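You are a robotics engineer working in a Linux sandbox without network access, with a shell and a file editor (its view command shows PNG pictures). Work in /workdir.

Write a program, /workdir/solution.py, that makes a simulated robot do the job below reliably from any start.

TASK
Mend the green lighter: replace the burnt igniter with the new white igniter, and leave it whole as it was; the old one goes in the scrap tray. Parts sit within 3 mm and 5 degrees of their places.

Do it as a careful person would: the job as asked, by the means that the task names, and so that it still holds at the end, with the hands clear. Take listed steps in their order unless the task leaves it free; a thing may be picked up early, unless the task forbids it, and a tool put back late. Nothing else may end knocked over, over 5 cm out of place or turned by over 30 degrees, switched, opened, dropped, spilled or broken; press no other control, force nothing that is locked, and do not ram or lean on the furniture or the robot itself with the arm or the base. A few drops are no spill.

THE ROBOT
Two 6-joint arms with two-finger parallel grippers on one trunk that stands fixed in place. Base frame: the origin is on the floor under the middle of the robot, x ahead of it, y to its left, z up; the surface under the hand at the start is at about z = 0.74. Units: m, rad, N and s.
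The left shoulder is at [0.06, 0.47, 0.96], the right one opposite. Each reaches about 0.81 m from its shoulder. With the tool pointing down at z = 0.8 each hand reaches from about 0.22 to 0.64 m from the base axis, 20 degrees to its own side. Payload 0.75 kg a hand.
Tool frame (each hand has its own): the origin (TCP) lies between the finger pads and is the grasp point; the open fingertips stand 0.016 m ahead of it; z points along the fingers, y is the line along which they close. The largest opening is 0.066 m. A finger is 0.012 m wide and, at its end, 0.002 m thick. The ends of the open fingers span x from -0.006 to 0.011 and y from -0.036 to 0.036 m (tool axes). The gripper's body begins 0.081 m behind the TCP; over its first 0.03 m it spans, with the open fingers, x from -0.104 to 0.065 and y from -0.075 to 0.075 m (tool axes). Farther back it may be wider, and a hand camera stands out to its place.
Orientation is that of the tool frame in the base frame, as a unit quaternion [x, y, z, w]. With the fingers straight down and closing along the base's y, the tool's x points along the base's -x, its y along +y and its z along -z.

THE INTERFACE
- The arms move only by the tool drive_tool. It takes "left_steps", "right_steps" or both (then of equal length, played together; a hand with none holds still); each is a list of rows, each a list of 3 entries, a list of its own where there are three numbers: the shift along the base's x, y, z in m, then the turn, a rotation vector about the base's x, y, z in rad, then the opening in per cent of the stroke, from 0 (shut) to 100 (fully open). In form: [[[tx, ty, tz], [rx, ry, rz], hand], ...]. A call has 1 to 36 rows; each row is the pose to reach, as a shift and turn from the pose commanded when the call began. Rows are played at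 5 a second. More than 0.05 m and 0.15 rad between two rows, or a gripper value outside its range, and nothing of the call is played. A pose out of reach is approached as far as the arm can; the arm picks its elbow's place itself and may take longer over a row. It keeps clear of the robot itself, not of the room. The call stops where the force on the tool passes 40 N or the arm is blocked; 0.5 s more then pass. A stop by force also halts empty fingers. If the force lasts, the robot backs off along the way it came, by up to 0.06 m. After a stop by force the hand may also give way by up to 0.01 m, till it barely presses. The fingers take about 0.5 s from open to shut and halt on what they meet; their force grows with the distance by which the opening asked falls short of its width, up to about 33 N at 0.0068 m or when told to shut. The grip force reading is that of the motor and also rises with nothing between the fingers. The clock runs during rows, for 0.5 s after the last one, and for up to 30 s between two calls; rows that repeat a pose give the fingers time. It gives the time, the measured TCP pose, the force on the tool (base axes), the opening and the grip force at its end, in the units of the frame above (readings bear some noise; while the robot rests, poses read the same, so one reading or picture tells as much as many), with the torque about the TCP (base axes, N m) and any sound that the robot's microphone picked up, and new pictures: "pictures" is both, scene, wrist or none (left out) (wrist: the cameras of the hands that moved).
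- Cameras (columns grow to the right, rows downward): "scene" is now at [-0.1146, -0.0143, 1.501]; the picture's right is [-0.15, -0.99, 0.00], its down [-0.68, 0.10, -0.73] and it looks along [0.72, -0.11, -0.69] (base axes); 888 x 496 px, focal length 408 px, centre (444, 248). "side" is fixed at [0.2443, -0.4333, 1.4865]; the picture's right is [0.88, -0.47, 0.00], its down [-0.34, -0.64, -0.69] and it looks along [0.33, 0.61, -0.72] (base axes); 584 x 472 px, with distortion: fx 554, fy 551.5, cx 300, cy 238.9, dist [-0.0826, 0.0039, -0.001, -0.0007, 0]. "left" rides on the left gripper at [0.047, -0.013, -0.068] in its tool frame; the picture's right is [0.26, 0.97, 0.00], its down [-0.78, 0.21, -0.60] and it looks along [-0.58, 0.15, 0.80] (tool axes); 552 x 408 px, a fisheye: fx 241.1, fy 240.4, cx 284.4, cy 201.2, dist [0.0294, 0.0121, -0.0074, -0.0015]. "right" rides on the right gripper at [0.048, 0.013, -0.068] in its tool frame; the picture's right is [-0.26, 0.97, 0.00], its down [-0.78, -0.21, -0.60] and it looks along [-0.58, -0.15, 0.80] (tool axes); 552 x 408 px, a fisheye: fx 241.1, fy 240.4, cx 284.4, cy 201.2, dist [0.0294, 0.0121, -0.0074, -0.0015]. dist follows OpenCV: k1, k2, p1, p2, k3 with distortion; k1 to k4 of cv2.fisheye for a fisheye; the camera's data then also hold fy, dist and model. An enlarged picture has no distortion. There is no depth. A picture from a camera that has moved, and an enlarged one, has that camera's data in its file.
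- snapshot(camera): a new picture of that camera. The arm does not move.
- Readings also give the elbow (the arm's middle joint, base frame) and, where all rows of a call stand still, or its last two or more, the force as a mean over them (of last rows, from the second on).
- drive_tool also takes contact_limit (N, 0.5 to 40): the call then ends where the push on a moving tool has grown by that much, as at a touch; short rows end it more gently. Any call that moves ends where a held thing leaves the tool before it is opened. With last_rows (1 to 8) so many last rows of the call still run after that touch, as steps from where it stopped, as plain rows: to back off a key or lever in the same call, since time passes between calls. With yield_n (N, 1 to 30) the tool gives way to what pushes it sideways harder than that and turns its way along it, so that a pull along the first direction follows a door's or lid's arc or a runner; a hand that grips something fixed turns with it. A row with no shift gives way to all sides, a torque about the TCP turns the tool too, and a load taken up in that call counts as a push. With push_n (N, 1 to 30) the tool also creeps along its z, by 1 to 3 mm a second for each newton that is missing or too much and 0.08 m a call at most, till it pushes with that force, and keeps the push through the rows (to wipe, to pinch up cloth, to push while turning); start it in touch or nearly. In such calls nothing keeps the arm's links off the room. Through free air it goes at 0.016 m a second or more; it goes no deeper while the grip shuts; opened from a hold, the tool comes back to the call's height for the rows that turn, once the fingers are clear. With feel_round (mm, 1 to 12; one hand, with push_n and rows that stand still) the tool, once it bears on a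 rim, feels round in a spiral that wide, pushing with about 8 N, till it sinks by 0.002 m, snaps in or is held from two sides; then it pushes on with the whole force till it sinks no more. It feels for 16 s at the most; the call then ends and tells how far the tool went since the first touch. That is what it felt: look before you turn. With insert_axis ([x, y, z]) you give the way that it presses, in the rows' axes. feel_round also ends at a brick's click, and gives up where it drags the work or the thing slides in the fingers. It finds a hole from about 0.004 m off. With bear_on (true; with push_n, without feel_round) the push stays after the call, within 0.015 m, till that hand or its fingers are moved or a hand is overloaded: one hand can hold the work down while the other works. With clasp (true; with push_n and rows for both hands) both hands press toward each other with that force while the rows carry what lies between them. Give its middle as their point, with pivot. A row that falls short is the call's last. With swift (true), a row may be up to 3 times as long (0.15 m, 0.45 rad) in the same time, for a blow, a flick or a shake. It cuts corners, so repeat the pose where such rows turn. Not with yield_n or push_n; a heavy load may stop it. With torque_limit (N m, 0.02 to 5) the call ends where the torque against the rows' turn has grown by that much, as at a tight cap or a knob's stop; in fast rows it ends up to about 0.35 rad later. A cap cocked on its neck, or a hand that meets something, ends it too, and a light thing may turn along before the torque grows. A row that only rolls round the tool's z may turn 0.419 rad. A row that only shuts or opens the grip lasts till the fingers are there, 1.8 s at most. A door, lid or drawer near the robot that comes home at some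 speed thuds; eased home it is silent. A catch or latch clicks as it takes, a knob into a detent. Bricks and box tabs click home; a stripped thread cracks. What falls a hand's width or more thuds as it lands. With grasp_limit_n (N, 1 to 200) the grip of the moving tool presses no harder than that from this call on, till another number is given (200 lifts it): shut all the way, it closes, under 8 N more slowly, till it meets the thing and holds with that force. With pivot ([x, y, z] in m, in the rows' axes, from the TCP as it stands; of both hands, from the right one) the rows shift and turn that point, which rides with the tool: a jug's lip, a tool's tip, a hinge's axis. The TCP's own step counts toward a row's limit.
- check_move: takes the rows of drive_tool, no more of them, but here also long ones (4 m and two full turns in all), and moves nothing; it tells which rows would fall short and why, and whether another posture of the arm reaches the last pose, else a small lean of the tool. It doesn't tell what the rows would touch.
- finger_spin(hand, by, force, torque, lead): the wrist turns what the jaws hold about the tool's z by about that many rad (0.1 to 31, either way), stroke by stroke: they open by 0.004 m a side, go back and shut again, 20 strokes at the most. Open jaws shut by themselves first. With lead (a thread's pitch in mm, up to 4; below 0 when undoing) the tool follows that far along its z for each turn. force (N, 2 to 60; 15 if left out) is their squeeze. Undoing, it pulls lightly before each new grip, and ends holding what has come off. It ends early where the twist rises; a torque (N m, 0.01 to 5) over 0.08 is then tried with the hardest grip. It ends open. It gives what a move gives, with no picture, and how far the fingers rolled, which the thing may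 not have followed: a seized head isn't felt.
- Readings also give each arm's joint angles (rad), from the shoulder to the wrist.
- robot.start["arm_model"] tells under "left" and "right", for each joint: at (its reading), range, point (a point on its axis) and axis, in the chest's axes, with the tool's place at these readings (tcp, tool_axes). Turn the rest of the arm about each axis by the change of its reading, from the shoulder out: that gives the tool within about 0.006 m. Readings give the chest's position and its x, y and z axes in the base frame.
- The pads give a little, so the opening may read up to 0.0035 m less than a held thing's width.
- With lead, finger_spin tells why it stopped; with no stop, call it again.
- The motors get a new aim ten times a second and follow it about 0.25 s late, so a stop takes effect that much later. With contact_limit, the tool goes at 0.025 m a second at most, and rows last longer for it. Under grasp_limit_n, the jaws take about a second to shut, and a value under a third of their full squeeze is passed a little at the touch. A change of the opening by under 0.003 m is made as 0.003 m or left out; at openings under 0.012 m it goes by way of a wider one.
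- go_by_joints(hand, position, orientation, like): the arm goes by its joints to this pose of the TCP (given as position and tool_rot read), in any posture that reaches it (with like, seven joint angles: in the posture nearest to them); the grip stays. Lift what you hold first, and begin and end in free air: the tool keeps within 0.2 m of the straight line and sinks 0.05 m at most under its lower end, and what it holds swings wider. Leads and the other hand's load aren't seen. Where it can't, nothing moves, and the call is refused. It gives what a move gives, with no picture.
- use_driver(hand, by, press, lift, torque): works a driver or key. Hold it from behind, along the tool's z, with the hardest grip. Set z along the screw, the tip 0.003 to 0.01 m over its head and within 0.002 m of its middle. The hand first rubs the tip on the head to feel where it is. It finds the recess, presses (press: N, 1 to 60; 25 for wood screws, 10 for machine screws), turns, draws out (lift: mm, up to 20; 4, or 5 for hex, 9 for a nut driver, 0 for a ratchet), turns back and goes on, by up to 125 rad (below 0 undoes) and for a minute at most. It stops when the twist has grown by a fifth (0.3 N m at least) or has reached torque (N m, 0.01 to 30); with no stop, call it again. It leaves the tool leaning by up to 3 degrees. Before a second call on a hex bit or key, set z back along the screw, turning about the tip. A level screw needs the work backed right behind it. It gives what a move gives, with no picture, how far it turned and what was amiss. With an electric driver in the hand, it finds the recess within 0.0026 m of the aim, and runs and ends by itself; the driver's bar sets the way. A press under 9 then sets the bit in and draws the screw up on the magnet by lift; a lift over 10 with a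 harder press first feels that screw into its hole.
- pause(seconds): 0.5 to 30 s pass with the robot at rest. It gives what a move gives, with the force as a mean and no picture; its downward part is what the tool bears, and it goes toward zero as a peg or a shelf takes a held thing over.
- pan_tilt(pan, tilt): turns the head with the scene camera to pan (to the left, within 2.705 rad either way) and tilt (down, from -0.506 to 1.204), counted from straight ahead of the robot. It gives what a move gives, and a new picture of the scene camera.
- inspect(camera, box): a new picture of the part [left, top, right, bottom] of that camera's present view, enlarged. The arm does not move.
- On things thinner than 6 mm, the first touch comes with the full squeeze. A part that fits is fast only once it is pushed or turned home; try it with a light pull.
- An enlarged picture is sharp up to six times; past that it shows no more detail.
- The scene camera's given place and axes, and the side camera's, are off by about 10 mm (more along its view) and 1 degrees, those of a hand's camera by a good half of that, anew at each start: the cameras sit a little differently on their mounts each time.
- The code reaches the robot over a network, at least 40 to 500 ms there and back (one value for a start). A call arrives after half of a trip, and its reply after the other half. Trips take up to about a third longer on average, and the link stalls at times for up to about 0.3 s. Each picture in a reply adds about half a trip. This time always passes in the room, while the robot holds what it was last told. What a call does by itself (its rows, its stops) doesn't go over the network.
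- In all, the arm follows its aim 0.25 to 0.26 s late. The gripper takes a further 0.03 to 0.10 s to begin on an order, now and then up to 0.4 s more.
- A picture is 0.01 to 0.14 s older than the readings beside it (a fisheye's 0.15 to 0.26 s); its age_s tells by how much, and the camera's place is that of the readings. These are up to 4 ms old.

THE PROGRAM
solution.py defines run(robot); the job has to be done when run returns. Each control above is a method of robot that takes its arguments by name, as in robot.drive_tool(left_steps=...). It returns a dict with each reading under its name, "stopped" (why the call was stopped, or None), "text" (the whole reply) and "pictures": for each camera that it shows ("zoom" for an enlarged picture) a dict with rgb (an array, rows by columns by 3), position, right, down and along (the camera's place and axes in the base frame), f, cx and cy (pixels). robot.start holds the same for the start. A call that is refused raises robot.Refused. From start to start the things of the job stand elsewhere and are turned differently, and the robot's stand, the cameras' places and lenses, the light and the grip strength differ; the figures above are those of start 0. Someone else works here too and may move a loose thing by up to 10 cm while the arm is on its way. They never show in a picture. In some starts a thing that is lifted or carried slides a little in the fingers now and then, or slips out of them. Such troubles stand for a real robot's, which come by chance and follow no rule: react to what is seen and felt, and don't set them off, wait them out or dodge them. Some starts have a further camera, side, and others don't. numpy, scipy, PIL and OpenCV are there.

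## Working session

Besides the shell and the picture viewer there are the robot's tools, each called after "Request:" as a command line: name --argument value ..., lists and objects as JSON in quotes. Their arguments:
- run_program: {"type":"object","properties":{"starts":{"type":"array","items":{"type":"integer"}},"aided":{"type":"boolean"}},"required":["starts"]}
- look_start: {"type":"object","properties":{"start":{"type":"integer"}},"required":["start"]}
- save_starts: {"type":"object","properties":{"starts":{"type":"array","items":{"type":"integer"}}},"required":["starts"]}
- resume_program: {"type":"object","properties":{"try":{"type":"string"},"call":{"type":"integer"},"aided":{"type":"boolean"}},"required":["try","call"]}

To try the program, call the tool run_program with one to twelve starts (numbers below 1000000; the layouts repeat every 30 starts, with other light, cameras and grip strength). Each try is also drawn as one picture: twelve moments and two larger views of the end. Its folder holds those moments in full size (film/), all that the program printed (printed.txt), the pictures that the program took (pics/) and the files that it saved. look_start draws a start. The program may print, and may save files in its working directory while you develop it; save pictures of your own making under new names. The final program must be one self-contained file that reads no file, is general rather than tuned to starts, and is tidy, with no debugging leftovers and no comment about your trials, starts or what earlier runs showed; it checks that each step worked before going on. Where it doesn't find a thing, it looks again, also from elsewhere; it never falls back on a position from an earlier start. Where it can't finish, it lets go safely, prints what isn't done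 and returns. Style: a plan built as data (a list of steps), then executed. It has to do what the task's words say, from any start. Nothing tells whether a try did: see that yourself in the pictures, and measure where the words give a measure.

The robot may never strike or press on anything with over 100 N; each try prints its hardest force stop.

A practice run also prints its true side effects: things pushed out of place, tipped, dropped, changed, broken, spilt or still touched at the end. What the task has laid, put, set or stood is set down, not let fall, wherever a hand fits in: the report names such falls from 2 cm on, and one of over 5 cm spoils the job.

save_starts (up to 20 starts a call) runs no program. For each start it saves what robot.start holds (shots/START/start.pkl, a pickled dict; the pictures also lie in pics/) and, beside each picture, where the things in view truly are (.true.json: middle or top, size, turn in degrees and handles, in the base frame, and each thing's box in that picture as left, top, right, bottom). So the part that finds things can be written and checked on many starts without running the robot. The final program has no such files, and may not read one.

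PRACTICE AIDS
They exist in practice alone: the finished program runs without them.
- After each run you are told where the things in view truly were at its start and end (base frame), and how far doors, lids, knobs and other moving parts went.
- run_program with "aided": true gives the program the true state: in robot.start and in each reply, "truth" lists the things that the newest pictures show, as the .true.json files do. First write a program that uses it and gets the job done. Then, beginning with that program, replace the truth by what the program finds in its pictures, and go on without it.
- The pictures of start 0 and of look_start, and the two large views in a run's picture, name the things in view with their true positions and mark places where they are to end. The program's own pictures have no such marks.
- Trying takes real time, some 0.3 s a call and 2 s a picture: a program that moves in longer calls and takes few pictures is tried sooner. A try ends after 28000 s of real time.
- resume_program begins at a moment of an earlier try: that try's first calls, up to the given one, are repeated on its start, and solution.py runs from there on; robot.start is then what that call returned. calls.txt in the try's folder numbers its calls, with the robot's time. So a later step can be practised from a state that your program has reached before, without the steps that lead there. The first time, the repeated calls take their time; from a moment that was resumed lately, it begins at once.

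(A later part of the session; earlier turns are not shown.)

```bash
cd /workdir && grep -v "board r" runs/065_start32/log.txt | cut -c1-200 | awk '/=== 10/{c++} c>=1' | sed -n 30,135p; grep -B3 -A3 "TROUBLE" runs/065_start19/log.txt | cut -c1-220; grep "40 N" runs/065_start33/log.txt | cut -c1-200
```

```text
  #317 t363 R n2 tip[347.0 -171.4 747.4] F[-6 -2 4] w40.9  e[-12 43 -18 111 7 -125] miss [-1.2 -0.5 -0.6 -0.1 0.1 -0.1] 
    fit[170] #318 R collar r4 ok 0.78 n67 chi0 d[0.0 0.0 -0.3 -0.0 -0.0 0.1] tipd[-0.0 0.0 0.3] [348.2 -170.8 740.0][0.0 0.0 -2.4]
  #319 t365 R n5 tip[347.2 -170.8 747.8] F[-4 -3 4] w23.5  e[-12 42 -17 107 6 -121]
    fit[172] #320 L lighter(held) r4 ok 1.00 n151 chi0 d[-0.1 -0.7 -0.0 -0.0 -0.2 -0.6] tipd[0.0 0.0 0.0] [361.8 -50.7 740.0][-0.0 -0.2 -3.3]
  #321 t367 R n3 tip[349.1 -133.1 747.3] F[-6 -6 6] w23.5  e[-7 43 -19 118 0 -124] miss [-0.2 -2.9 -1.2 -0.4 0.2 0.0] 
  #322 t368 R n3 tip[349.5 -103.8 747.5] F[-6 -5 3] w23.5  e[-13 40 -15 123 5 -133] miss [-1.3 1.4 -1.0 -0.1 0.1 0.1] 
  #323 t369 R n2 tip[351.0 -98.1 747.4] F[-6 -6 4] w23.5  e[-9 37 -16 107 2 -117] miss [-0.1 0.1 -1.0 0.2 0.3 0.0] touch
  #324 t370 R n2 tip[351.9 -94.2 747.3] F[-7 -11 7] w23.5  e[-5 38 -19 108 1 -116] miss [0.4 -1.9 -1.2 0.1 0.4 -0.1] touch
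  #325 t371 R n2 tip[354.5 -92.0 747.5] F[-9 -17 9] w23.5  e[2 40 -19 117 -8 -117] miss [2.5 -4.8 -0.9 -0.1 0.3 -0.1] touch
  #326 t372 R n2 tip[354.4 -81.7 747.8] F[-5 -6 5] w23.5  e[-8 38 -16 102 2 -114] miss [0.3 0.1 -0.4 0.4 0.3 -0.1] touch
  #327 t373 L n2 tip[365.2 3.0 746.6] F[-1 4 -5] w49.0  e[5 -34 -3 50 -12 -59]
  #328 t374 R n2 tip[353.2 -81.1 748.1] F[-4 -9 -2] w23.5  e[-5 5 -18 107 -5 -113]
  #329 t375 L n2 tip[365.0 3.0 747.1] F[5 4 -6] w49.0  e[9 -40 -4 53 -13 -52]
  #330 t376 R n2 tip[353.2 -80.8 748.6] F[0 -7 -3] w23.5  e[-2 -2 -19 110 -5 -111]
  #331 t377 L n2 tip[365.1 3.7 748.2] F[5 4 -6] w49.0  e[13 -42 -5 63 -18 -61]
  #332 t378 R n2 tip[353.3 -80.6 749.0] F[-2 -9 -4] w23.5  e[0 -5 -19 119 -5 -126]
  #333 t379 L n2 tip[365.0 3.6 748.6] F[3 7 -7] w49.0  e[17 -43 -6 63 -19 -61]
  #334 t380 R n2 tip[353.6 -79.9 749.5] F[1 -9 -3] w23.5  e[4 -7 -19 116 -5 -115]
  #335 t382 L n2 tip[365.8 4.1 749.3] F[4 9 -5] w49.0  e[23 -42 -7 67 -19 -56]
  #336 t383 R n2 tip[353.7 -79.7 750.0] F[0 -10 -4] w23.5  e[8 -7 -21 114 -5 -114]
  #337 t384 L n2 tip[365.8 4.1 749.8] F[2 13 -6] w49.0  e[27 -43 -8 70 -21 -62]
  #338 t385 R n2 tip[346.8 -71.4 752.3] F[0 -1 -5] w23.5  e[-9 -7 -19 102 -5 -103]
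  #339 t386 L n2 tip[358.0 -6.5 756.2] F[2 -8 4] w51.5  e[-25 -5 14 41 -19 -40]
  #340 t388 R n2 tip[349.4 -69.5 753.5] F[1 3 -3] w23.5  e[-15 20 -11 98 2 -107]
  #341 t389 R n5 tip[350.2 -70.6 753.7] F[-4 -2 1] w40.6  e[-10 20 -11 97 -3 -103]
  #342 t390 R n2 tip[348.9 -69.0 764.3] F[2 3 -7] w40.6  e[-10 -7 -11 97 4 -102] miss [-1.3 1.6 -1.4 0.4 0.2 0.5] touch
  #343 t392 R n3 tip[348.4 -66.2 792.8] F[3 3 -5] w40.6  e[-11 -10 -7 91 -6 -99] miss [-1.8 4.4 -0.2 0.7 0.6 0.8] 
  #344 t393 L n2 tip[364.6 -0.6 754.8] F[6 -4 0] w51.5  e[-5 -20 6 49 -17 -56]
  #345 t394 L n5 tip[364.3 -0.5 754.7] F[5 -4 -2] w66.1  e[-6 -19 5 53 -17 -56]
  #346 t396 L n2 tip[364.7 -0.4 766.4] F[-1 1 -5] w66.1  e[-6 -42 6 45 -16 -41] miss [0.3 0.1 -0.3 0.1 -0.1 0.0] touch
  #347 t397 L n3 tip[364.9 -1.6 794.2] F[-3 3 -6] w66.1  e[-6 -41 2 40 -17 -38] miss [0.6 -1.1 1.2 -0.2 -0.1 -0.0] 
   TRUTH white ign [373 33 755] y-89 t0 | green cas [367 24 760] y-89 t0 | nose coll [362 -63 753] y-179 t90 | scrap tra [485 -135 762] y-90 t0 | green lig [368 -31 749] y-89 t0 | red trigg [370 -6 75
   force 14
!!! TROUBLE the collar doesn't snap on
=== 10 push the collar home (call 347)
  #348 t401 L n16 tip[334.2 336.1 909.3] F[10 -2 -2] w66.1  e[-14 -14 17 27 -5 -42] miss [4.2 -3.9 9.3 -0.8 -2.2 0.3] 
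  #349 t402 R n4 tip[361.8 -20.5 851.0] F[-8 -8 1] w66.1  e[-11 25 -8 58 -11 -61] miss [-4.3 2.9 -2.0 0.7 1.0 1.2] 
    seek lighter 0.98 [362.8 -32.1 740.0][0.0 0.0 -1.3]
    fit[175] #350 R lighter r4 ok 0.99 n162 chi1 d[0.6 0.9 0.4 0.0 -0.1 1.4] tipd[0.2 -0.2 -0.4] [363.4 -31.5 740.0][-0.0 -0.0 0.1]
  #351 t404 R n5 tip[352.6 -103.2 846.5] F[7 8 -3] w66.1  e[-17 -15 14 74 -19 -80] miss [2.8 1.5 3.5 0.1 -0.3 -0.2] 
    seek collar 0.77 [373.8 -6.5 740.0][0.0 0.0 -84.9]
    fit[177] #352 R collar r4 NO 0.49 n42 chi1 d[-0.0 0.0 -0.0 0.0 0.0 -0.0] tipd[0.0 0.0 0.0] 
    fit[178] #352 R collar r11 NO 0.48 n41 chi0 d[-0.0 0.0 -0.0 0.0 0.0 -0.0] tipd[0.0 0.0 0.0] 
    fit[179] #352 R collar r24 NO 0.48 n41 chi0 d[-0.0 0.0 -0.0 0.0 0.0 -0.0] tipd[0.0 0.0 0.0] 
  #353 t407 R n5 tip[330.7 -126.8 916.4] F[7 7 -2] w66.1  e[-16 -16 24 62 -22 -69] miss [0.9 2.9 3.4 0.5 0.0 0.2] 
    seek collar 0.75 [357.8 -60.9 740.0][0.0 0.0 -2.6]
    fit[181] #354 R collar r4 ok 0.71 n61 chi0 d[0.3 1.9 0.3 0.0 0.0 -0.1] tipd[0.0 -0.3 -0.2] [358.1 -59.3 740.0][-0.0 -0.0 -2.7]
  #355 t410 R n8 tip[328.9 -296.9 907.4] F[8 3 -4] w66.1  e[-21 15 10 51 -13 -71] miss [-1.1 3.1 7.4 1.0 -1.4 -0.2] 
  #356 t413 L n13 tip[360.0 74.1 837.6] F[-8 8 0] w66.1  e[-4 4 -9 30 -8 -30] miss [-3.4 6.3 -15.4 1.6 1.3 -0.2] 
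    seek lighter 0.98 [364.8 -31.5 740.0][0.0 0.0 1.3]
    fit[183] #357 L lighter r4 ok 1.00 n171 chi1 d[-1.6 -0.4 -0.2 0.0 -0.0 -1.3] tipd[0.0 0.1 0.1] [363.2 -31.9 740.0][0.0 -0.0 -0.1]
  #358 t415 L n4 tip[363.0 22.2 795.9] F[-6 8 2] w66.1  e[-3 4 -8 41 -19 -39] miss [0.3 2.1 -1.1 0.5 0.1 0.1] 
    fit[184] #359 L lighter r4 ok 0.99 n183 chi0 d[0.2 -0.3 -0.2 0.0 0.1 -0.1] tipd[-0.1 0.0 0.2] [363.4 -32.3 740.0][0.0 0.0 -0.1]
  #360 t416 L n2 tip[361.8 20.9 771.4] F[0 1 5] w66.1  e[-4 1 9 49 -25 -46] miss [-1.0 1.3 -1.6 0.5 0.1 -0.3] 
    fit[186] #361 L lighter r4 ok 0.99 n183 chi1 d[-0.4 0.0 0.3 0.0 0.1 -0.0] tipd[-0.1 0.1 -0.3] [362.9 -32.3 740.0][0.0 0.0 -0.1]
  #362 t418 L n2 tip[362.2 19.1 759.9] F[2 -2 3] w66.1  e[-6 3 7 46 -18 -48] miss [-0.5 -0.6 -0.1 -0.1 -0.0 0.1] 
  #363 t418 L n2 tip[363.2 20.0 751.7] F[1 -4 4] w66.1  e[-8 5 5 40 -16 -39] miss [0.5 0.2 0.7 -0.2 -0.1 -0.0] 
  #364 t420 L n2 tip[363.0 20.2 748.1] F[-5 6 4] w66.1  e[-5 8 -11 52 -16 -53] miss [0.3 0.5 1.1 0.2 -0.2 0.3] 
    fit[188] #365 L lighter r4 ok 1.00 n165 chi0 d[0.2 -0.0 -0.1 0.0 0.0 0.1] tipd[-0.0 -0.0 0.1] [363.4 -32.3 740.0][0.0 0.0 -0.0]
  #366 t422 L n5 tip[363.6 18.7 748.3] F[-8 8 3] w49.3  e[-5 5 -6 48 -16 -51]
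  #367 t425 R n12 tip[354.9 -77.2 786.5] F[-6 -6 3] w66.1  e[-10 27 -12 68 -9 -73] miss [-1.6 -9.9 -18.5 -2.1 0.7 -0.1] 
    fit[190] #368 R lighter r4 ok 0.98 n52 chi1 d[1.9 -0.6 0.4 0.1 -0.1 0.2] tipd[-1.1 0.2 -0.3] [364.1 -32.8 740.0][0.0 0.0 0.1]
  #369 t426 R n3 tip[359.3 -60.3 800.0] F[1 0 -4] w40.9  e[-7 -12 -6 82 -21 -87] miss [1.2 -1.2 2.0 -0.2 0.3 -0.3] 
    fit[192] #370 R collar r4 NO 0.44 n38 chi0 d[0.0 -0.0 0.0 0.0 0.0 0.0] tipd[0.0 0.0 0.0] 
    fit[193] #370 R collar r11 NO 0.44 n38 chi0 d[0.0 -0.0 0.0 0.0 0.0 0.0] tipd[0.0 0.0 0.0] 
    fit[194] #370 R collar r24 NO 0.44 n38 chi0 d[0.0 -0.0 0.0 0.0 0.0 0.0] tipd[0.0 0.0 0.0] 
   TRUTH white ign [374 31 755] y-89 t0 | green cas [369 23 760] y-90 t0 | nose coll [363 -65 753] y-179 t90 | scrap tra [485 -135 762] y-90 t0 | green lig [369 -33 749] y-89 t0 | red trigg [371 -8 75
!!! TROUBLE the collar isn't where it should be
  #371 t428 L n5 tip[364.9 17.9 748.4] F[-4 4 1] w61.3  e[-5 3 -2 51 -14 -50]
  #372 t429 L n2 tip[364.7 18.6 759.5] F[-3 1 -6] w61.3  e[-5 -40 -1 45 -17 -44] miss [-0.3 0.7 -0.8 0.3 0.1 -0.3] touch
  #373 t430 L n3 tip[365.5 17.3 795.2] F[-2 2 -4] w61.3  e[-5 -36 -2 45 -21 -45] miss [0.6 -0.6 2.2 0.1 -0.1 -0.3] 
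=== 10 push the collar home (call 373)
  #374 t434 L n15 tip[335.1 335.6 910.7] F[10 -3 -2] w61.3  e[-17 -9 16 32 -6 -44] miss [5.1 -4.4 10.7 -0.8 -2.5 -0.1] 
  #375 t436 R n4 tip[363.0 -1.3 849.5] F[-6 -9 0] w66.1  e[-6 18 -4 49 -13 -53] miss [-1.3 2.0 -3.5 0.5 0.6 0.8] 
    seek lighter 0.98 [365.7 -32.6 740.0][0.0 0.0 1.3]
    fit[196] #376 R lighter r4 ok 0.99 n183 chi1 d[-1.2 -0.7 -0.3 -0.0 -0.1 -1.4] tipd[0.2 0.1 0.3] [364.6 -33.1 740.0][-0.0 -0.0 -0.1]
  #377 t438 R n5 tip[358.4 -93.1 846.8] F[7 7 -3] w66.1  e[-15 -16 9 67 -19 -74] miss [0.2 1.1 3.8 -0.0 -0.4 -0.1] 
    seek collar 0.82 [357.4 -63.2 740.0][0.0 0.0 -2.6]
    fit[198] #378 R collar r4 NO 0.67 n58 chi1 d[0.0 0.0 0.0 -0.0 -0.0 -0.0] tipd[0.0 0.0 0.0] 
    fit[199] #378 R collar r11 ok 0.62 n53 chi0 d[-0.1 1.9 0.1 -0.0 0.0 -7.4] tipd[0.0 -0.1 -0.1] [357.3 -61.3 740.0][-0.0 -0.0 -9.9]
  #379 t441 R n10 tip[333.4 -295.7 911.0] F[7 3 -2] w66.1  e[-18 12 12 44 -10 -64] miss [3.4 4.3 11.0 1.3 -2.1 0.0] 
  #380 t444 L n13 tip[362.7 72.0 836.6] F[-8 8 0] w66.1  e[-7 4 -3 40 -12 -42] miss [-2.0 5.9 -16.4 1.8 1.3 0.0] 
    seek lighter 0.99 [363.2 -35.1 740.0][0.0 0.0 -1.3]
    fit[201] #381 L lighter r4 ok 1.00 n170 chi0 d[0.8 1.0 0.0 0.0 0.0 0.9] tipd[-0.0 -0.1 -0.0] [364.0 -34.2 740.0][0.0 -0.0 -0.4]
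  #382 t446 L n4 tip[363.6 20.1 797.2] F[-7 9 3] w66.1  e[-4 6 -6 43 -23 -42] miss [-0.1 2.3 0.1 0.2 0.3 0.1] 
    fit[202] #383 L lighter r4 ok 0.99 n183 chi0 d[0.4 -0.4 0.2 0.0 0.0 -0.1] tipd[-0.1 0.2 -0.2] [364.3 -34.4 740.0][0.0 0.0 -0.5]
  #384 t448 L n2 tip[365.1 18.1 773.9] F[-4 4 4] w66.1  e[-2 7 -5 41 -23 -43] miss [1.3 0.6 0.9 -0.1 -0.0 0.0] 
    fit[204] #385 L lighter r4 ok 0.99 n183 chi0 d[-0.2 0.2 -0.3 0.0 0.1 0.1] tipd[-0.0 -0.1 0.3] [363.9 -34.5 740.0][0.0 0.0 -0.3]
  #386 t449 L n2 tip[364.2 20.4 758.3] F[-2 1 3] w66.1  e[-1 7 6 49 -23 -42] miss [0.4 2.8 -1.7 0.4 -0.1 -0.2] 
  #387 t450 L n2 tip[364.1 19.6 750.7] F[-7 8 4] w66.1  e[-3 10 -11 59 -22 -57] miss [0.2 2.0 -0.3 0.4 -0.1 0.3] 
  #388 t451 L n2 tip[363.8 17.4 747.1] F[-6 7 4] w66.1  e[-4 10 -12 52 -15 -54] miss [-0.1 -0.2 0.1 -0.1 -0.2 0.3] 
    fit[206] #389 L lighter r4 ok 1.00 n164 chi0 d[-0.1 0.0 -0.0 -0.0 -0.0 -0.0] tipd[0.0 -0.0 0.0] [364.0 -34.4 740.0][0.0 0.0 -0.4]
  #390 t453 L n5 tip[364.3 15.8 747.6] F[-6 5 3] w49.3  e[-4 8 -8 46 -15 -42]
  #391 t456 R n12 tip[351.7 -79.9 786.7] F[-6 -6 3] w66.1  e[-10 28 -18 63 -10 -71] miss [-5.4 -10.6 -18.3 -2.3 1.3 -0.2] 
    fit[208] #392 R lighter r4 ok 0.98 n51 chi0 d[0.4 -0.5 0.5 0.0 -0.0 -0.0] tipd[-0.2 0.1 -0.4] [364.2 -34.8 740.0][0.0 0.0 -0.4]
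  #393 t457 R n3 tip[358.9 -62.5 799.0] F[1 0 -5] w40.9  e[-10 -15 -5 96 -28 -103] miss [1.7 -1.2 1.0 -0.8 0.0 -0.1] 
    fit[210] #394 R collar r4 NO 0.50 n43 chi2 d[0.0 -0.0 0.0 0.0 -0.0 -0.0] tipd[0.0 0.0 0.0] 
    fit[211] #394 R collar r11 NO 0.34 n29 chi0 d[0.0 -0.0 0.0 0.0 -0.0 -0.0] tipd[0.0 0.0 0.0] 
    fit[212] #394 R collar r24 NO 0.34 n29 chi0 d[0.0 -0.0 0.0 0.0 -0.0 -0.0] tipd[0.0 0.0 0.0] 
   TRUTH white ign [375 29 755] y-90 t0 | green cas [369 20 760] y-90 t0 | nose coll [362 -67 753] y180 t90 | scrap tra [485 -135 762] y-90 t0 | green lig [369 -36 749] y-90 t0 | red trigg [372 -10 75
!!! TROUBLE the collar isn't where it should be
  #395 t460 L n5 tip[365.1 15.4 747.1] F[-6 6 1] w61.3  e[-5 5 -4 53 -14 -49]
  #396 t460 L n2 tip[366.4 14.0 761.2] F[4 -3 -5] w61.3  e[-4 -32 -3 46 -12 -43] miss [1.3 -1.4 2.2 -0.3 -0.3 0.0] touch
  #397 t462 L n3 tip[364.3 14.5 792.7] F[-2 2 -6] w61.3  e[-4 -36 -7 38 -17 -37] miss [-0.8 -0.9 -0.3 -0.2 0.3 -0.2] 
=== 10 push the collar home (call 397)
  #398 t465 L n15 tip[335.3 337.6 909.9] F[9 -2 -1] w61.3  e[-8 -9 13 28 -7 -34] miss [5.3 -2.4 9.9 -0.8 -2.4 0.0] 
    fit[89] #196 L new igniter r11 NO 0.00 n0 chi0 d[0.0 0.0 0.0 0.0 -0.0 -0.0] tipd[0.0 0.0 0.0] 
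    fit[90] #196 L new igniter r24 NO 0.00 n0 chi0 d[0.0 0.0 0.0 0.0 -0.0 -0.0] tipd[0.0 0.0 0.0] 
   TRUTH white ign [452 206 757] y-94 t0 | red trigg [378 -228 747] y-90 t0 | green cas [375 212 746] y-90 t0 | nose coll [346 -161 752] y-2 t90 | scrap tra [485 -135 762] y-90 t0 | green lig [360 -38 749] y-92 t0 | gas 
!!! TROUBLE the new igniter isn't where it should be
=== 7 fit the new igniter (call 196)
  #197 t278 L n4 tip[479.7 317.6 851.6] F[10 -2 -4] w65.5  e[-9 -64 -44 71 48 -25] miss [-0.9 0.1 3.4 0.1 -0.9 0.0] 
    fit[91] #198 L board r11 ok 1.00 n110 chi0 d[0.1 -0.1 -0.2 0.0 -0.1 -0.0] tipd[-0.1 0.1 0.2] 
  #137 t144 R n2 tip[355.3 -90.5 757.8] F[2 3 3] w5.6 heard: pop stopped in row 2 (right hand): the force on the tool passed its limit at 40 N (the readings are from after the stop); the commanded pos
```

```bash
cd /workdir; ls; ls src dev; wc -l src/*; cat src/f_job.py
```

```text
__pycache__
dev
old
pics
runs
shots
solution.py
src
start0
dev:
e1.py
e2.py
e3.py
e4.py
e5.py
e6.py
e7.py
e8.py
e9.py
f1.py
f10.py
f11.py
f12.py
f13.py
f14.py
f15.py
f16.py
f2.py
f3.py
f4.py
f5.py
f6.py
f7.py
f8.py
f9.py
h.py
held.py
kin.py
lib0.py
lib1.py
mk.sh
model0.py
mont.py
mover.py
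ov.py
p1.py
poses.pkl
poses2.pkl
refit.py
seat.sh
shape.py
st.py
sub.py
vis.py
x1.py

src:
a_geo.py
b_pic.py
c_shapes.py
d_arm.py
e_est.py
f_job.py
  122 src/a_geo.py
  167 src/b_pic.py
   68 src/c_shapes.py
  153 src/d_arm.py
  153 src/e_est.py
  600 src/f_job.py
 1263 total


# ---------------------------------------------------------------- the job

# Where the fingertips take a thing, in its frame; how thick it is there; how far the jaws open for it. In mm.
Grip = namedtuple("Grip", "point width opening")
OVER_BARREL, BARREL_GRIP = Grip((BARREL_X, -44, BARREL_TOP + 6), 0, 5), Grip((BARREL_X, -44, 7), 10, 25)
IGNITER_GRIP, IGNITER_SEAT = Grip((0, 0, 8), 10.7, 22), at(6.0, 63.5, 9)
HEADING, LEAN = {"left": -90, "right": 90}, 24
REST = {"left": at(330, 340, 900, pointing(-90, LEAN)), "right": at(330, -300, 900, pointing(90, LEAN))}
HOVER, CRUISE_Z, MOST_EFFORT = 0.05, BOARD_Z + 0.034, 33
AIMS = [at(x, y, 0) for x, y in ((0, 0), (0, 0), (-0.7, 0), (0.7, 0), (0, -0.7), (0, 0.7))]


class Job:
    """The robot's skills. Each can be run again after a failure, and goes on from how things then lie."""

    def __init__(self, robot):
        self.link = Link(robot)
        self.left, self.right = self.arms = self.link.arms
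        self.board = Part("board", BOARD)
        self.tray = Part("scrap tray", TRAY)
        self.lighter = Part("lighter", COVER, Grip((-0.6, 52, 7), 48.5, 66))
        self.collar = Part("collar", COLLAR, Grip((0, 0, 8), 23.5, 41), 0, at(BARREL_X, COLLAR_ON, 0))
        self.cover = Part("cover", COVER, Grip((1.8, 22, 18.5), 50, 66), SEAM, Pose())
        self.trigger = Part("trigger", TRIGGER, Grip((2.45, 31, 16.5), 29.8, 41), 6, Pose())
        self.burnt = Part("burnt igniter", BURNT, IGNITER_GRIP, 0, IGNITER_SEAT)
        self.new = Part("new igniter", NEW, IGNITER_GRIP, 0, IGNITER_SEAT, NEW_FROM_AFAR)
        self.parts = [self.board, self.tray, self.lighter, self.collar, self.cover, self.trigger, self.burnt, self.new]
        self.tracker = Tracker(self.arms, self.parts)
        for part in (self.collar, self.cover, self.trigger, self.burnt):
            self.seat(part)
        self.bench, self.home, self.grips = None, None, {}

    # ------------------------------------------------------------ seeing

    def floor(self, point):
        """The height of the surface under a point."""
        for part, half, z in ((self.tray, (0.042, 0.047), BOARD_Z + TRAY_FLOOR), (self.board, (0.13, 0.32), BOARD_Z)):
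            if part.frame and np.all(np.abs(part.pose.inv()(point)[:2]) < half):
                return z
        return TABLE_Z

    def floor_under(self, part, pose):
        return BOARD_Z if part in (self.board, self.tray) else self.floor(pose(part.middle))

    def lay(self, part, pose, **doubt):
        self.tracker.lay(part, pose, self.floor_under(part, pose), **doubt)

    def seat(self, part):
        part.frame, part.bearer = part.seat, self.lighter

    def lose(self, part):
        part.fallen = True
        self.lay(part, part.pose)

    def snapshot(self, arm):
        return Picture(self.link.call("snapshot", camera=arm.hand)["pictures"][arm.hand])

    def view(self, arm, picture, part):
        """The picture without what the fingers, and other parts in them, hide of this part."""
        picture.pose = arm.pose @ arm.mount
        loads = [other.body for other in self.parts if other.bearer is arm and other is not part]
        return picture.without(*self.left.fingers, *self.right.fingers, *loads)

    def refit(self, arm, picture, part):
        """Corrects the pose of a part that is about where it is thought to be; says whether it is."""
        view = self.view(arm, picture, part)
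        for shift, reach, least in ((0.0015, 4, 0.7), (0.004, 11, 0.6), (0.008, 24, 0.6)):
            self.tracker.loosen(part, shift)
            if self.tracker.fit(arm, view, part, reach, least):
                return True
        return False

    def look(self, arm, *parts):
        picture = self.snapshot(arm)
        for part in parts:
            if not self.refit(arm, picture, part):
                raise Trouble(f"the {part.name} isn't where it should be")
        self.tracker.fit(arm, self.view(arm, picture, self.board), self.board, 6, 0.6)

    def seek(self, picture, part, centre, radius, height=0.0):
        """Where the part lies in a picture, `height` above the surface; or None."""
        shape = part.shape if picture.fisheye else part.from_afar or part.shape
        floor, pose = self.floor_under(part, Pose(centre - part.middle)), None
        for _ in range(2):
            score, pose = picture.seek(shape, np.r_[centre[:2], floor + height - part.foot], radius)
            if floor == self.floor_under(part, pose):
                break
            floor = self.floor_under(part, pose)
        self.score = score
        return pose if score > 0.45 else None

    def alone_in(self, picture, part):
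        """The picture without the other known things that could be taken for this part."""
        others = [other for other in self.parts[2:] if other is not part and other.frame and not other.bearer]
        return picture if part is self.collar else picture.without(*(other.body for other in others))

    def find(self, arm, part):
        """Seeks a lying part all round its last place, a fallen one also on the other things; says if it was found."""
        picture, before = self.snapshot(arm), part.pose
        self.tracker.fit(arm, self.view(arm, picture, self.board), self.board, 11, 0.6)
        view = self.view(arm, picture, part)
        for sight, height in [(self.alone_in(view, part), 0.0)] + [(view, 0.011)] * part.fallen:
            pose = self.seek(sight, part, before(part.middle), 0.125, height)
            if pose:
                self.tracker.lay(part, pose, pose.p[2] + part.foot)
                if part is self.tray or self.refit(arm, picture, part):
                    return True
                self.lay(part, before)
        return False

    def search(self, parts, centre, radius):
        """Seeks lying parts with the head's camera."""
        for arm in self.arms[::-1]:
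            self.rest(arm)
        for pan in (0.0, 0.4, -0.4):
            picture = Picture(self.link.call("pan_tilt", pan=pan, tilt=0.85)["pictures"]["scene"])
            for part in list(parts):
                pose = self.seek(picture, part, centre, radius)
                if pose:
                    self.lay(part, pose, shift=0.03, turn=0.04)
                    parts = [other for other in parts if other is not part]
            if not parts:
                return
        raise Trouble(f"the {parts[0].name} can't be found")

    def locate(self, arm, part):
        """Finds a lying part: from near by, from farther off, and at last with the head's camera."""
        side = 1 if arm is self.left else -1
        for attempt in range(2):
            for x, y, z in ((0, 35, 90), (-20, 60, 160), (-70, 0, 160), (-40, 130, 200)):
                arm.move(at(x, side * y, z, REST[arm.hand].R).shifted(part.pose(part.middle)),
                         None if arm in self.grips else STROKE)
                if self.find(arm, part):
                    return
            if attempt == 0:
                self.search([part], part.pose(part.middle), 0.2)
        raise Trouble(f"the {part.name} can't be made out")

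    # ------------------------------------------------------------ handling

    def load(self, arm):
        return next((part for part in self.parts if part.bearer is arm), None)

    def rest(self, arm):
        if np.linalg.norm(arm.pose.p - REST[arm.hand].p) > 0.04:
            arm.move(REST[arm.hand])

    def alone(self, hand):
        """This hand's arm, once the other is out of its way."""
        arm, other = self.arms if hand == "left" else self.arms[::-1]
        self.rest(other)
        return arm

    def grasp(self, arm, part, grip):
        """The fingertips' pose for a grip, in the part's frame: the usual one, or else one within reach."""
        for lean in (LEAN, 35, 12, 0):
            pose = at(*grip.point, pointing(HEADING[arm.hand], lean))
            if all(arm.joints_for((part.pose @ pose).raised(z), arm.q) is not None for z in (0, HOVER)):
                return pose
        raise Trouble(f"the {part.name} is out of reach")

    def holds(self, arm):
        return arm in self.grips and abs(arm.width - self.grips[arm].width * MM) < 3 * MM

    def descend(self, arm, part, grasp):
        """Lowers the open fingertips round a part, over again till they are true; says whether they got there."""
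        for _ in range(4):
            for height in (0.013, 0.004, 0.0):
                arm.move((part.pose @ grasp).raised(height), free=height > 0.01 or not part.fallen)
            self.look(arm, part.bearer or part)
            miss = part.pose.inv()(arm.pose.p) - grasp.p
            if np.all(np.abs(miss) < np.array([1.8, 2.5, 1.2]) * MM) or miss[2] > 5 * MM:
                break
        return np.linalg.norm(miss) < 5 * MM

    def approach(self, arm, part, grip):
        """Brings the open fingertips to a grip, off centre if something is in the way of one of them."""
        grasp, play = self.grasp(arm, part, grip), (grip.opening - grip.width) / 2 - 2.5
        for height in (HOVER, 0.026):
            arm.move((part.pose @ grasp).raised(height), grip.opening * MM)
            self.look(arm, part.bearer or part)
        if not any(self.descend(arm, part, at(x, 0, 0) @ grasp) for x in (0, -play, play)):
            raise Trouble(f"the {arm.hand} hand doesn't get to the {part.name}")

    def take(self, arm, part):
        self.approach(arm, part, part.grip)
        arm.jaws(0.0)
        self.grips[arm] = part.grip
        if not self.holds(arm):
            raise Trouble(f"the {part.name} isn't between the jaws")

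    def carry(self, arm, pose, free=True):
        """Moves so that the part in the hand comes to this pose."""
        part = self.load(arm)
        arm.move(pose @ part.frame.inv(), free=free)
        if not self.holds(arm):
            raise Trouble(f"the {part.name} slipped out of the fingers")

    def cruising(self, part, pose):
        return pose.raised(CRUISE_Z - part.foot - pose.p[2])

    def lift(self, arm):
        part = self.load(arm)
        start = part.pose
        if start.p[2] + part.foot < CRUISE_Z - 0.012:
            for height in (0.004, 0.012):
                self.carry(arm, start.raised(height), free=False)
            self.carry(arm, self.cruising(part, start))

    def make_room(self, part):
        """Slides the lighter, by its barrel, away from a part that lies against it; says whether it had to."""
        lighter = self.lighter
        x, y, _ = lighter.pose.inv()(part.pose(np.array(part.grip.point) * MM))
        away = np.array([-x, np.clip(y, -0.15, 0.12) - y, 0])
        gap = cKDTree(lighter.body[:, :2]).query(part.body[:, :2])[0].min()
        if gap > 0.008 or np.linalg.norm(away) < 0.022:
            return False
        arm, shift = self.alone("right"), 0.045 * lighter.pose.R @ unit(away)
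        self.locate(arm, lighter)
        self.approach(arm, lighter, BARREL_GRIP)
        arm.jaws(0.0)
        arm.move(arm.pose.shifted(shift), free=False)
        self.lay(lighter, lighter.pose.shifted(shift))
        self.let_go(arm, BARREL_GRIP.opening)
        return True

    def pick(self, arm, part):
        if part.bearer is not arm:
            self.locate(arm, part.bearer or part)
            if not part.bearer and part is not self.lighter and self.make_room(part):
                self.locate(self.alone(arm.hand), part)
            self.take(arm, part)
            self.tracker.hold(part, arm)
            self.look(arm, part)
        self.lift(arm)

    def let_go(self, arm, opening):
        """Opens the jaws and rises from what they held."""
        self.grips.pop(arm, None)
        arm.jaws(opening * MM)
        start = arm.pose
        arm.move(start.raised(0.012), free=False)
        for _ in range(3):
            arm.move(start.raised(max(0.02, CRUISE_Z + 0.008 - start.p[2])))
            if arm.pose.p[2] > CRUISE_Z:
                break

    def lower(self, arm, place):
        """Sets the part in the hand down flat at a place, and lets go."""
        part = self.load(arm)
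        pose = Pose.flat(*place.p[:2], self.floor_under(part, place) - part.foot, place.yaw)
        for height in (0.014, 0.005):
            self.carry(arm, pose.raised(height))
        for depth in (0.0015, 0.004, 0.007):
            self.carry(arm, pose.raised(-depth), free=False)
            if part.pose.p[2] > pose.p[2] - depth + 0.0012:
                break
        self.lay(part, part.pose)
        self.let_go(arm, part.grip.opening)

    def free_place(self, part):
        """A place for the part near the bench, clear of all else and well away from the robot's own body."""
        if part is self.lighter:
            return self.bench
        others = [other for other in self.parts if other is not part and not other.held]
        taken = cKDTree(np.vstack([other.body[:, :2] for other in others]))
        outline, side = points_of(part.shape) - part.middle, 1 if part.bearer is self.left else -1
        spots = [(x, side * y, 0) for x in np.arange(0.37, 0.52, 0.005) for y in np.arange(0.05, 0.35, 0.01)]
        room = lambda spot: min(taken.query((outline + spot)[:, :2])[0].min(), 0.024)
        return Pose(max(spots, key=lambda spot: room(spot) - 0.01 * spot[0] - 0.003 * abs(spot[1])) - part.middle)

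    def set_down(self, arm, place):
        part = self.load(arm)
        self.carry(arm, self.cruising(part, place))
        self.look(arm, part)
        self.lower(arm, place)

    def strain(self, sense, sound):
        """The right hand pushes the collar along the barrel ever harder, and the left holds against it."""
        start, axis = self.collar_y(), sense * self.lighter.pose.R[:, 1]
        for force in range(4, 46, 2):
            self.left.push(-force * axis)
            self.right.push(force * axis)
            moved = sense * (self.collar_y() - start)
            if self.link.heard(sound) or moved > 20 or max(self.left.effort, self.right.effort) > MOST_EFFORT:
                break
        self.force = force
        self.left.push(np.zeros(3))

    def on_barrel(self, y):
        return self.lighter.pose @ at(BARREL_X, y, 0.7)

    def slide_collar(self, places):
        for y in places:
            self.carry(self.right, self.on_barrel(y), free=y < -50)

    def collar_y(self):
        """How far along the lighter the collar sits, in mm."""
        return self.lighter.pose.inv()(self.collar.pose.p)[1] / MM

    def thread_collar(self):
        """Finds the loose collar, and slips it over the barrel's tip again if it has come off."""
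        arm, collar, y = self.alone("right"), self.collar, BARREL_TIP - 25
        for _ in range(3):
            self.locate(arm, self.lighter)
            self.locate(arm, collar)
            if np.linalg.norm(collar.pose.p - self.on_barrel(max(self.collar_y(), BARREL_TIP)).p) < 7 * MM:
                return
            self.pick(arm, collar)
            self.carry(arm, self.cruising(collar, self.on_barrel(y)))
            self.look(arm, collar)
            self.carry(arm, self.on_barrel(y).raised(0.01))
            self.slide_collar([y, y + 15, y + 30, COLLAR_OFF])
            self.lay(collar, collar.pose)
            self.let_go(arm, collar.grip.opening)
        raise Trouble("the collar doesn't go over the barrel")

    def hold_by_both_ends(self):
        left, right = self.arms
        if not self.collar.bearer:
            self.thread_collar()
        self.locate(self.alone("left"), self.lighter)
        self.take(left, self.lighter)
        right.move(self.lighter.pose @ at(BARREL_X, -35, 65, REST["right"].R))
        self.look(right, self.lighter)
        self.take(right, self.collar)
        self.tracker.hold(self.lighter, left)
        self.tracker.hold(self.collar, right)
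        self.look(left, self.lighter)

    def release_both_ends(self):
        for arm, part in ((self.right, self.collar), (self.left, self.lighter)):
            self.lay(part, part.pose)
            self.let_go(arm, part.grip.opening)

    def regroup(self):
        """After a failure: sets down what the hands hold, and takes them clear of the work."""
        if self.collar.held:
            self.release_both_ends()
        for arm in self.arms[::-1]:
            part = self.load(arm)
            if part and self.holds(arm):
                self.lift(arm)
                place = self.free_place(part)
                self.carry(arm, self.cruising(part, place))
                self.lower(arm, place)
            else:
                if part:
                    self.lose(part)
                if arm in self.grips or arm.pose.p[2] < CRUISE_Z:
                    self.let_go(arm, min(66, arm.width / MM + 12))

    # ------------------------------------------------------------ the steps

    def survey(self):
        """Finds the things, and how the hand cameras and the arms' readings are off."""
        things = [self.board, self.tray, self.lighter, self.new]
        self.search(things, np.array([0.48, 0.05, 0]), 0.35)
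        for part in things[1:]:
            part.attach(self.board, part.pose)
        for hand, side in (("right", -1), ("left", 1)):
            arm = self.alone(hand)
            for offset, reach in (((-0.12, 0.18 * side, 0.19), 48), ((-0.10, 0.12 * side, 0.11), 24)):
                arm.move(Pose(self.board.pose.p + offset, REST[hand].R), STROKE)
                picture = self.snapshot(arm)
                arm.mount = find_mount(picture, hand, arm.width) or arm.mount
                if not self.tracker.fit(arm, self.view(arm, picture, self.board), self.board, reach, 0.5):
                    raise Trouble("the board can't be made out")
            if arm.mount is MOUNT[hand]:
                raise Trouble(f"the {hand} camera doesn't show the fingers")
        for part in things[1:]:
            self.lay(part, part.pose, shift=0.01)
        edge = self.board.body[:, 0].min()
        self.bench = Pose.flat(min(0.36, edge - 0.065), -0.04, TABLE_Z, 0)

    def fetch_lighter(self):
        arm = self.alone("left")
        self.locate(arm, self.lighter)
        self.take(arm, self.lighter)
        self.home = self.home or self.lighter.pose
        self.tracker.hold(self.lighter, arm)
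        self.look(arm, self.lighter)
        self.lift(arm)
        self.set_down(arm, self.bench)
        self.look(arm, self.lighter)
        self.lighter.shape = COVER + BARREL

    def pull_collar(self):
        if not self.link.heard("pop"):
            self.seat(self.collar)
        self.hold_by_both_ends()
        if not self.link.heard("pop"):
            self.strain(-1, "pop")
        if not self.link.heard("pop") and self.collar_y() > COLLAR_ON - 15:
            raise Trouble("the collar doesn't come off")
        self.slide_collar([y for y in (-70, -100, COLLAR_OFF) if y < self.collar_y()])
        self.release_both_ends()
        if self.collar_y() > COLLAR_OFF + 15:
            raise Trouble("the collar doesn't slide along the barrel")

    def pull_cover(self, loose):
        """The right fingertips press on the barrel and the left hand pulls up, ever harder, till the cover is loose."""
        self.right.move(self.right.pose.raised(-0.006), free=False)
        self.right.push(-10 * UP)
        for force in range(4, 22, 2):
            if self.right.effort < MOST_EFFORT - 3:
                self.right.push(-min(6 + 1.6 * force, 27) * UP)
            if not self.pins_barrel():
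                break
            self.left.push(force * UP)
            self.force = force
            if loose():
                return
        self.left.relax()

    def pins_barrel(self):
        return abs(self.right.pose.p[2] - self.lighter.pose.p[2] - BARREL_TOP * MM) < 5 * MM

    def pry_cover(self):
        left, right, cover = self.alone("left"), self.right, self.cover
        if cover.bearer is not self.lighter:
            return
        self.locate(left, self.lighter)
        self.take(left, cover)
        self.approach(right, self.lighter, OVER_BARREL)
        in_hand, height = left.pose.inv() @ cover.pose, left.pose.p[2]
        loose = lambda: self.link.heard("pop") or self.pins_barrel() and left.pose.p[2] > height + 0.025
        trouble = attempt(self.pull_cover, loose)
        if not loose():
            raise Trouble(trouble or "the cover doesn't come off")
        cover.attach(left, left.pose @ in_hand)
        self.tracker.hold(cover, left)
        self.lighter.shape = SHELL + BARREL
        self.carry(left, self.cruising(cover, self.lighter.pose))
        self.let_go(right, OVER_BARREL.opening)

    def put_aside(self, hand, name):
        arm, part = self.alone(hand), getattr(self, name)
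        self.pick(arm, part)
        self.set_down(arm, self.free_place(part))
        self.look(arm, part)

    def scrap(self, hand, name):
        arm, part = self.alone(hand), getattr(self, name)
        self.pick(arm, part)
        self.locate(arm, self.tray)
        spot = Pose.flat(*self.tray.pose.p, 0)
        self.carry(arm, self.cruising(part, spot))
        self.lower(arm, spot)
        self.look(arm, part)
        self.locate(arm, self.tray)
        if self.floor_under(part, part.pose) != self.floor(self.tray.pose.p):
            raise Trouble(f"the {part.name} isn't in the tray")

    def insert(self, arm, part, entry, slack, aside=None):
        """Lowers the part in the hand into its seat and lets go.

        The seat begins `entry` mm above its place, and the part is in when it seems less than `slack` mm
        above it. A part that would hide the lighter is held `aside` for the look.
        """
        seat = lambda: self.lighter.pose @ part.seat
        miss = lambda goal: goal.inv()(part.pose(part.middle)) - part.middle
        sights = [part] if aside else [part, self.lighter]
        for aim in AIMS:
            over = lambda height: seat() @ aim @ at(0, 0, height)
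            self.carry(arm, self.cruising(part, seat() @ aside if aside else seat()))
            self.look(arm, part, self.lighter)
            if aside:
                self.carry(arm, self.cruising(part, seat()))
            self.carry(arm, over(entry + 11))
            self.look(arm, *sights)
            for _ in range(5):
                self.carry(arm, over(entry + 2))
                if np.linalg.norm(miss(over(0))[:2]) < 0.8 * MM:
                    break
                self.carry(arm, over(entry + 7))
            self.carry(arm, over(-1.5), free=False)
            self.tracker.loosen(part, 0.006)
            self.look(arm, *sights)
            self.miss = miss(seat()), seat().inv() @ part.pose
            if self.link.heard("snap") or np.all(np.abs(miss(seat())) < np.array([1.6, 1.6, slack]) * MM):
                self.seat(part)
                return self.let_go(arm, part.grip.opening)
            self.lift(arm)
        raise Trouble(f"the {part.name} doesn't go into its seat")

    def fit(self, hand, name, entry, slack):
        arm, part = self.alone(hand), getattr(self, name)
        self.pick(arm, part)
        self.locate(arm, self.lighter)
        self.insert(arm, part, entry, slack)
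        picture = self.snapshot(arm)
        self.tracker.lay(part, part.pose, part.pose.p[2] + part.foot)
        seen = self.refit(arm, picture, self.lighter) and self.refit(arm, picture, part)
        off = (self.lighter.pose @ part.seat).inv() @ part.pose
        self.off = off
        if not seen or np.linalg.norm(off.p) > 2.5 * MM or off.angle > np.radians(4):
            self.lose(part)
            raise Trouble(f"the {part.name} doesn't lie in its seat")
        self.seat(part)

    def close_cover(self):
        arm, cover = self.alone("left"), self.cover
        if not self.link.heard("snap"):
            if not cover.fallen:
                self.locate(arm, self.lighter)
            self.pick(arm, cover)
            self.lighter.shape = SHELL + BARREL
            self.insert(arm, cover, 9, 2.6, at(62, 25, 0))
        self.seat(cover)
        self.lighter.shape = COVER + BARREL
        if not self.link.heard("snap"):
            self.press_cover(arm)

    def press_cover(self, arm):
        top = lambda: self.lighter.pose @ at(-2, 60, HEIGHT, pointing(HEADING[arm.hand], 0))
        arm.move(top().raised(0.025), 0.016)
        self.look(arm, self.lighter)
        for height in (0.008, 0.003):
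            arm.move(top().raised(height))
        arm.move(top(), free=False)
        for force in range(4, 26, 2):
            arm.push(-force * UP)
            if self.link.heard("snap"):
                break
        self.force = force
        self.let_go(arm, 16)
        if not self.link.heard("snap"):
            raise Trouble("the cover doesn't snap shut")

    def push_collar(self):
        if not self.link.heard("snap"):
            self.hold_by_both_ends()
            self.slide_collar([y for y in (-80, -55, -48, -42, -37, -33) if y > self.collar_y()])
            if not self.link.heard("snap"):
                self.strain(1, "snap")
            self.release_both_ends()
        if not self.link.heard("snap"):
            raise Trouble("the collar doesn't snap on")
        self.seat(self.collar)
        self.lighter.shape = COVER

    def return_lighter(self):
        arm = self.alone("left")
        self.pick(arm, self.lighter)
        self.set_down(arm, self.home)
        self.look(arm, self.lighter)
        off = self.home.inv() @ self.lighter.pose
        if np.linalg.norm(off.p) > 0.01 or off.angle > np.radians(5):
            raise Trouble("the lighter isn't back in its place")

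    def withdraw(self):
        for arm in self.arms:
            self.rest(arm)


# Each step: what it does, the skill, and the skill's arguments.
PLAN = [
    ("find the things", Job.survey),
    ("lay the lighter where both hands reach it", Job.fetch_lighter),
    ("pull the collar off the case", Job.pull_collar),
    ("pry the cover off", Job.pry_cover),
    ("put the cover aside", Job.put_aside, "left", "cover"),
    ("take the trigger out", Job.put_aside, "right", "trigger"),
    ("put the burnt igniter in the scrap tray", Job.scrap, "right", "burnt"),
    ("fit the new igniter", Job.fit, "left", "new", 4, 2.3),
    ("fit the trigger", Job.fit, "right", "trigger", 6, 4.5),
    ("close the cover", Job.close_cover),
    ("push the collar home", Job.push_collar),
    ("put the lighter back", Job.return_lighter),
    ("take the hands clear", Job.withdraw),
]
ATTEMPTS = 6


def attempt(action, *arguments):
    """Runs an action; gives what went wrong, or None."""
    try:
        action(*arguments)
    except Trouble as trouble:
        return str(trouble)


def run(robot):
    job = Job(robot)
    for number, (title, skill, *arguments) in enumerate(PLAN):
        job.link.sounds.clear()
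        for _ in range(ATTEMPTS):
            trouble = attempt(skill, job, *arguments)
            if not trouble:
                break
            print(f"Trouble at '{title}': {trouble}.")
            any(not attempt(job.regroup) for _ in range(3))
        else:
            attempt(job.withdraw)
            print("Not done:", "; ".join(step[0] for step in PLAN[number:]))
            return
    print("The lighter is mended.")
```

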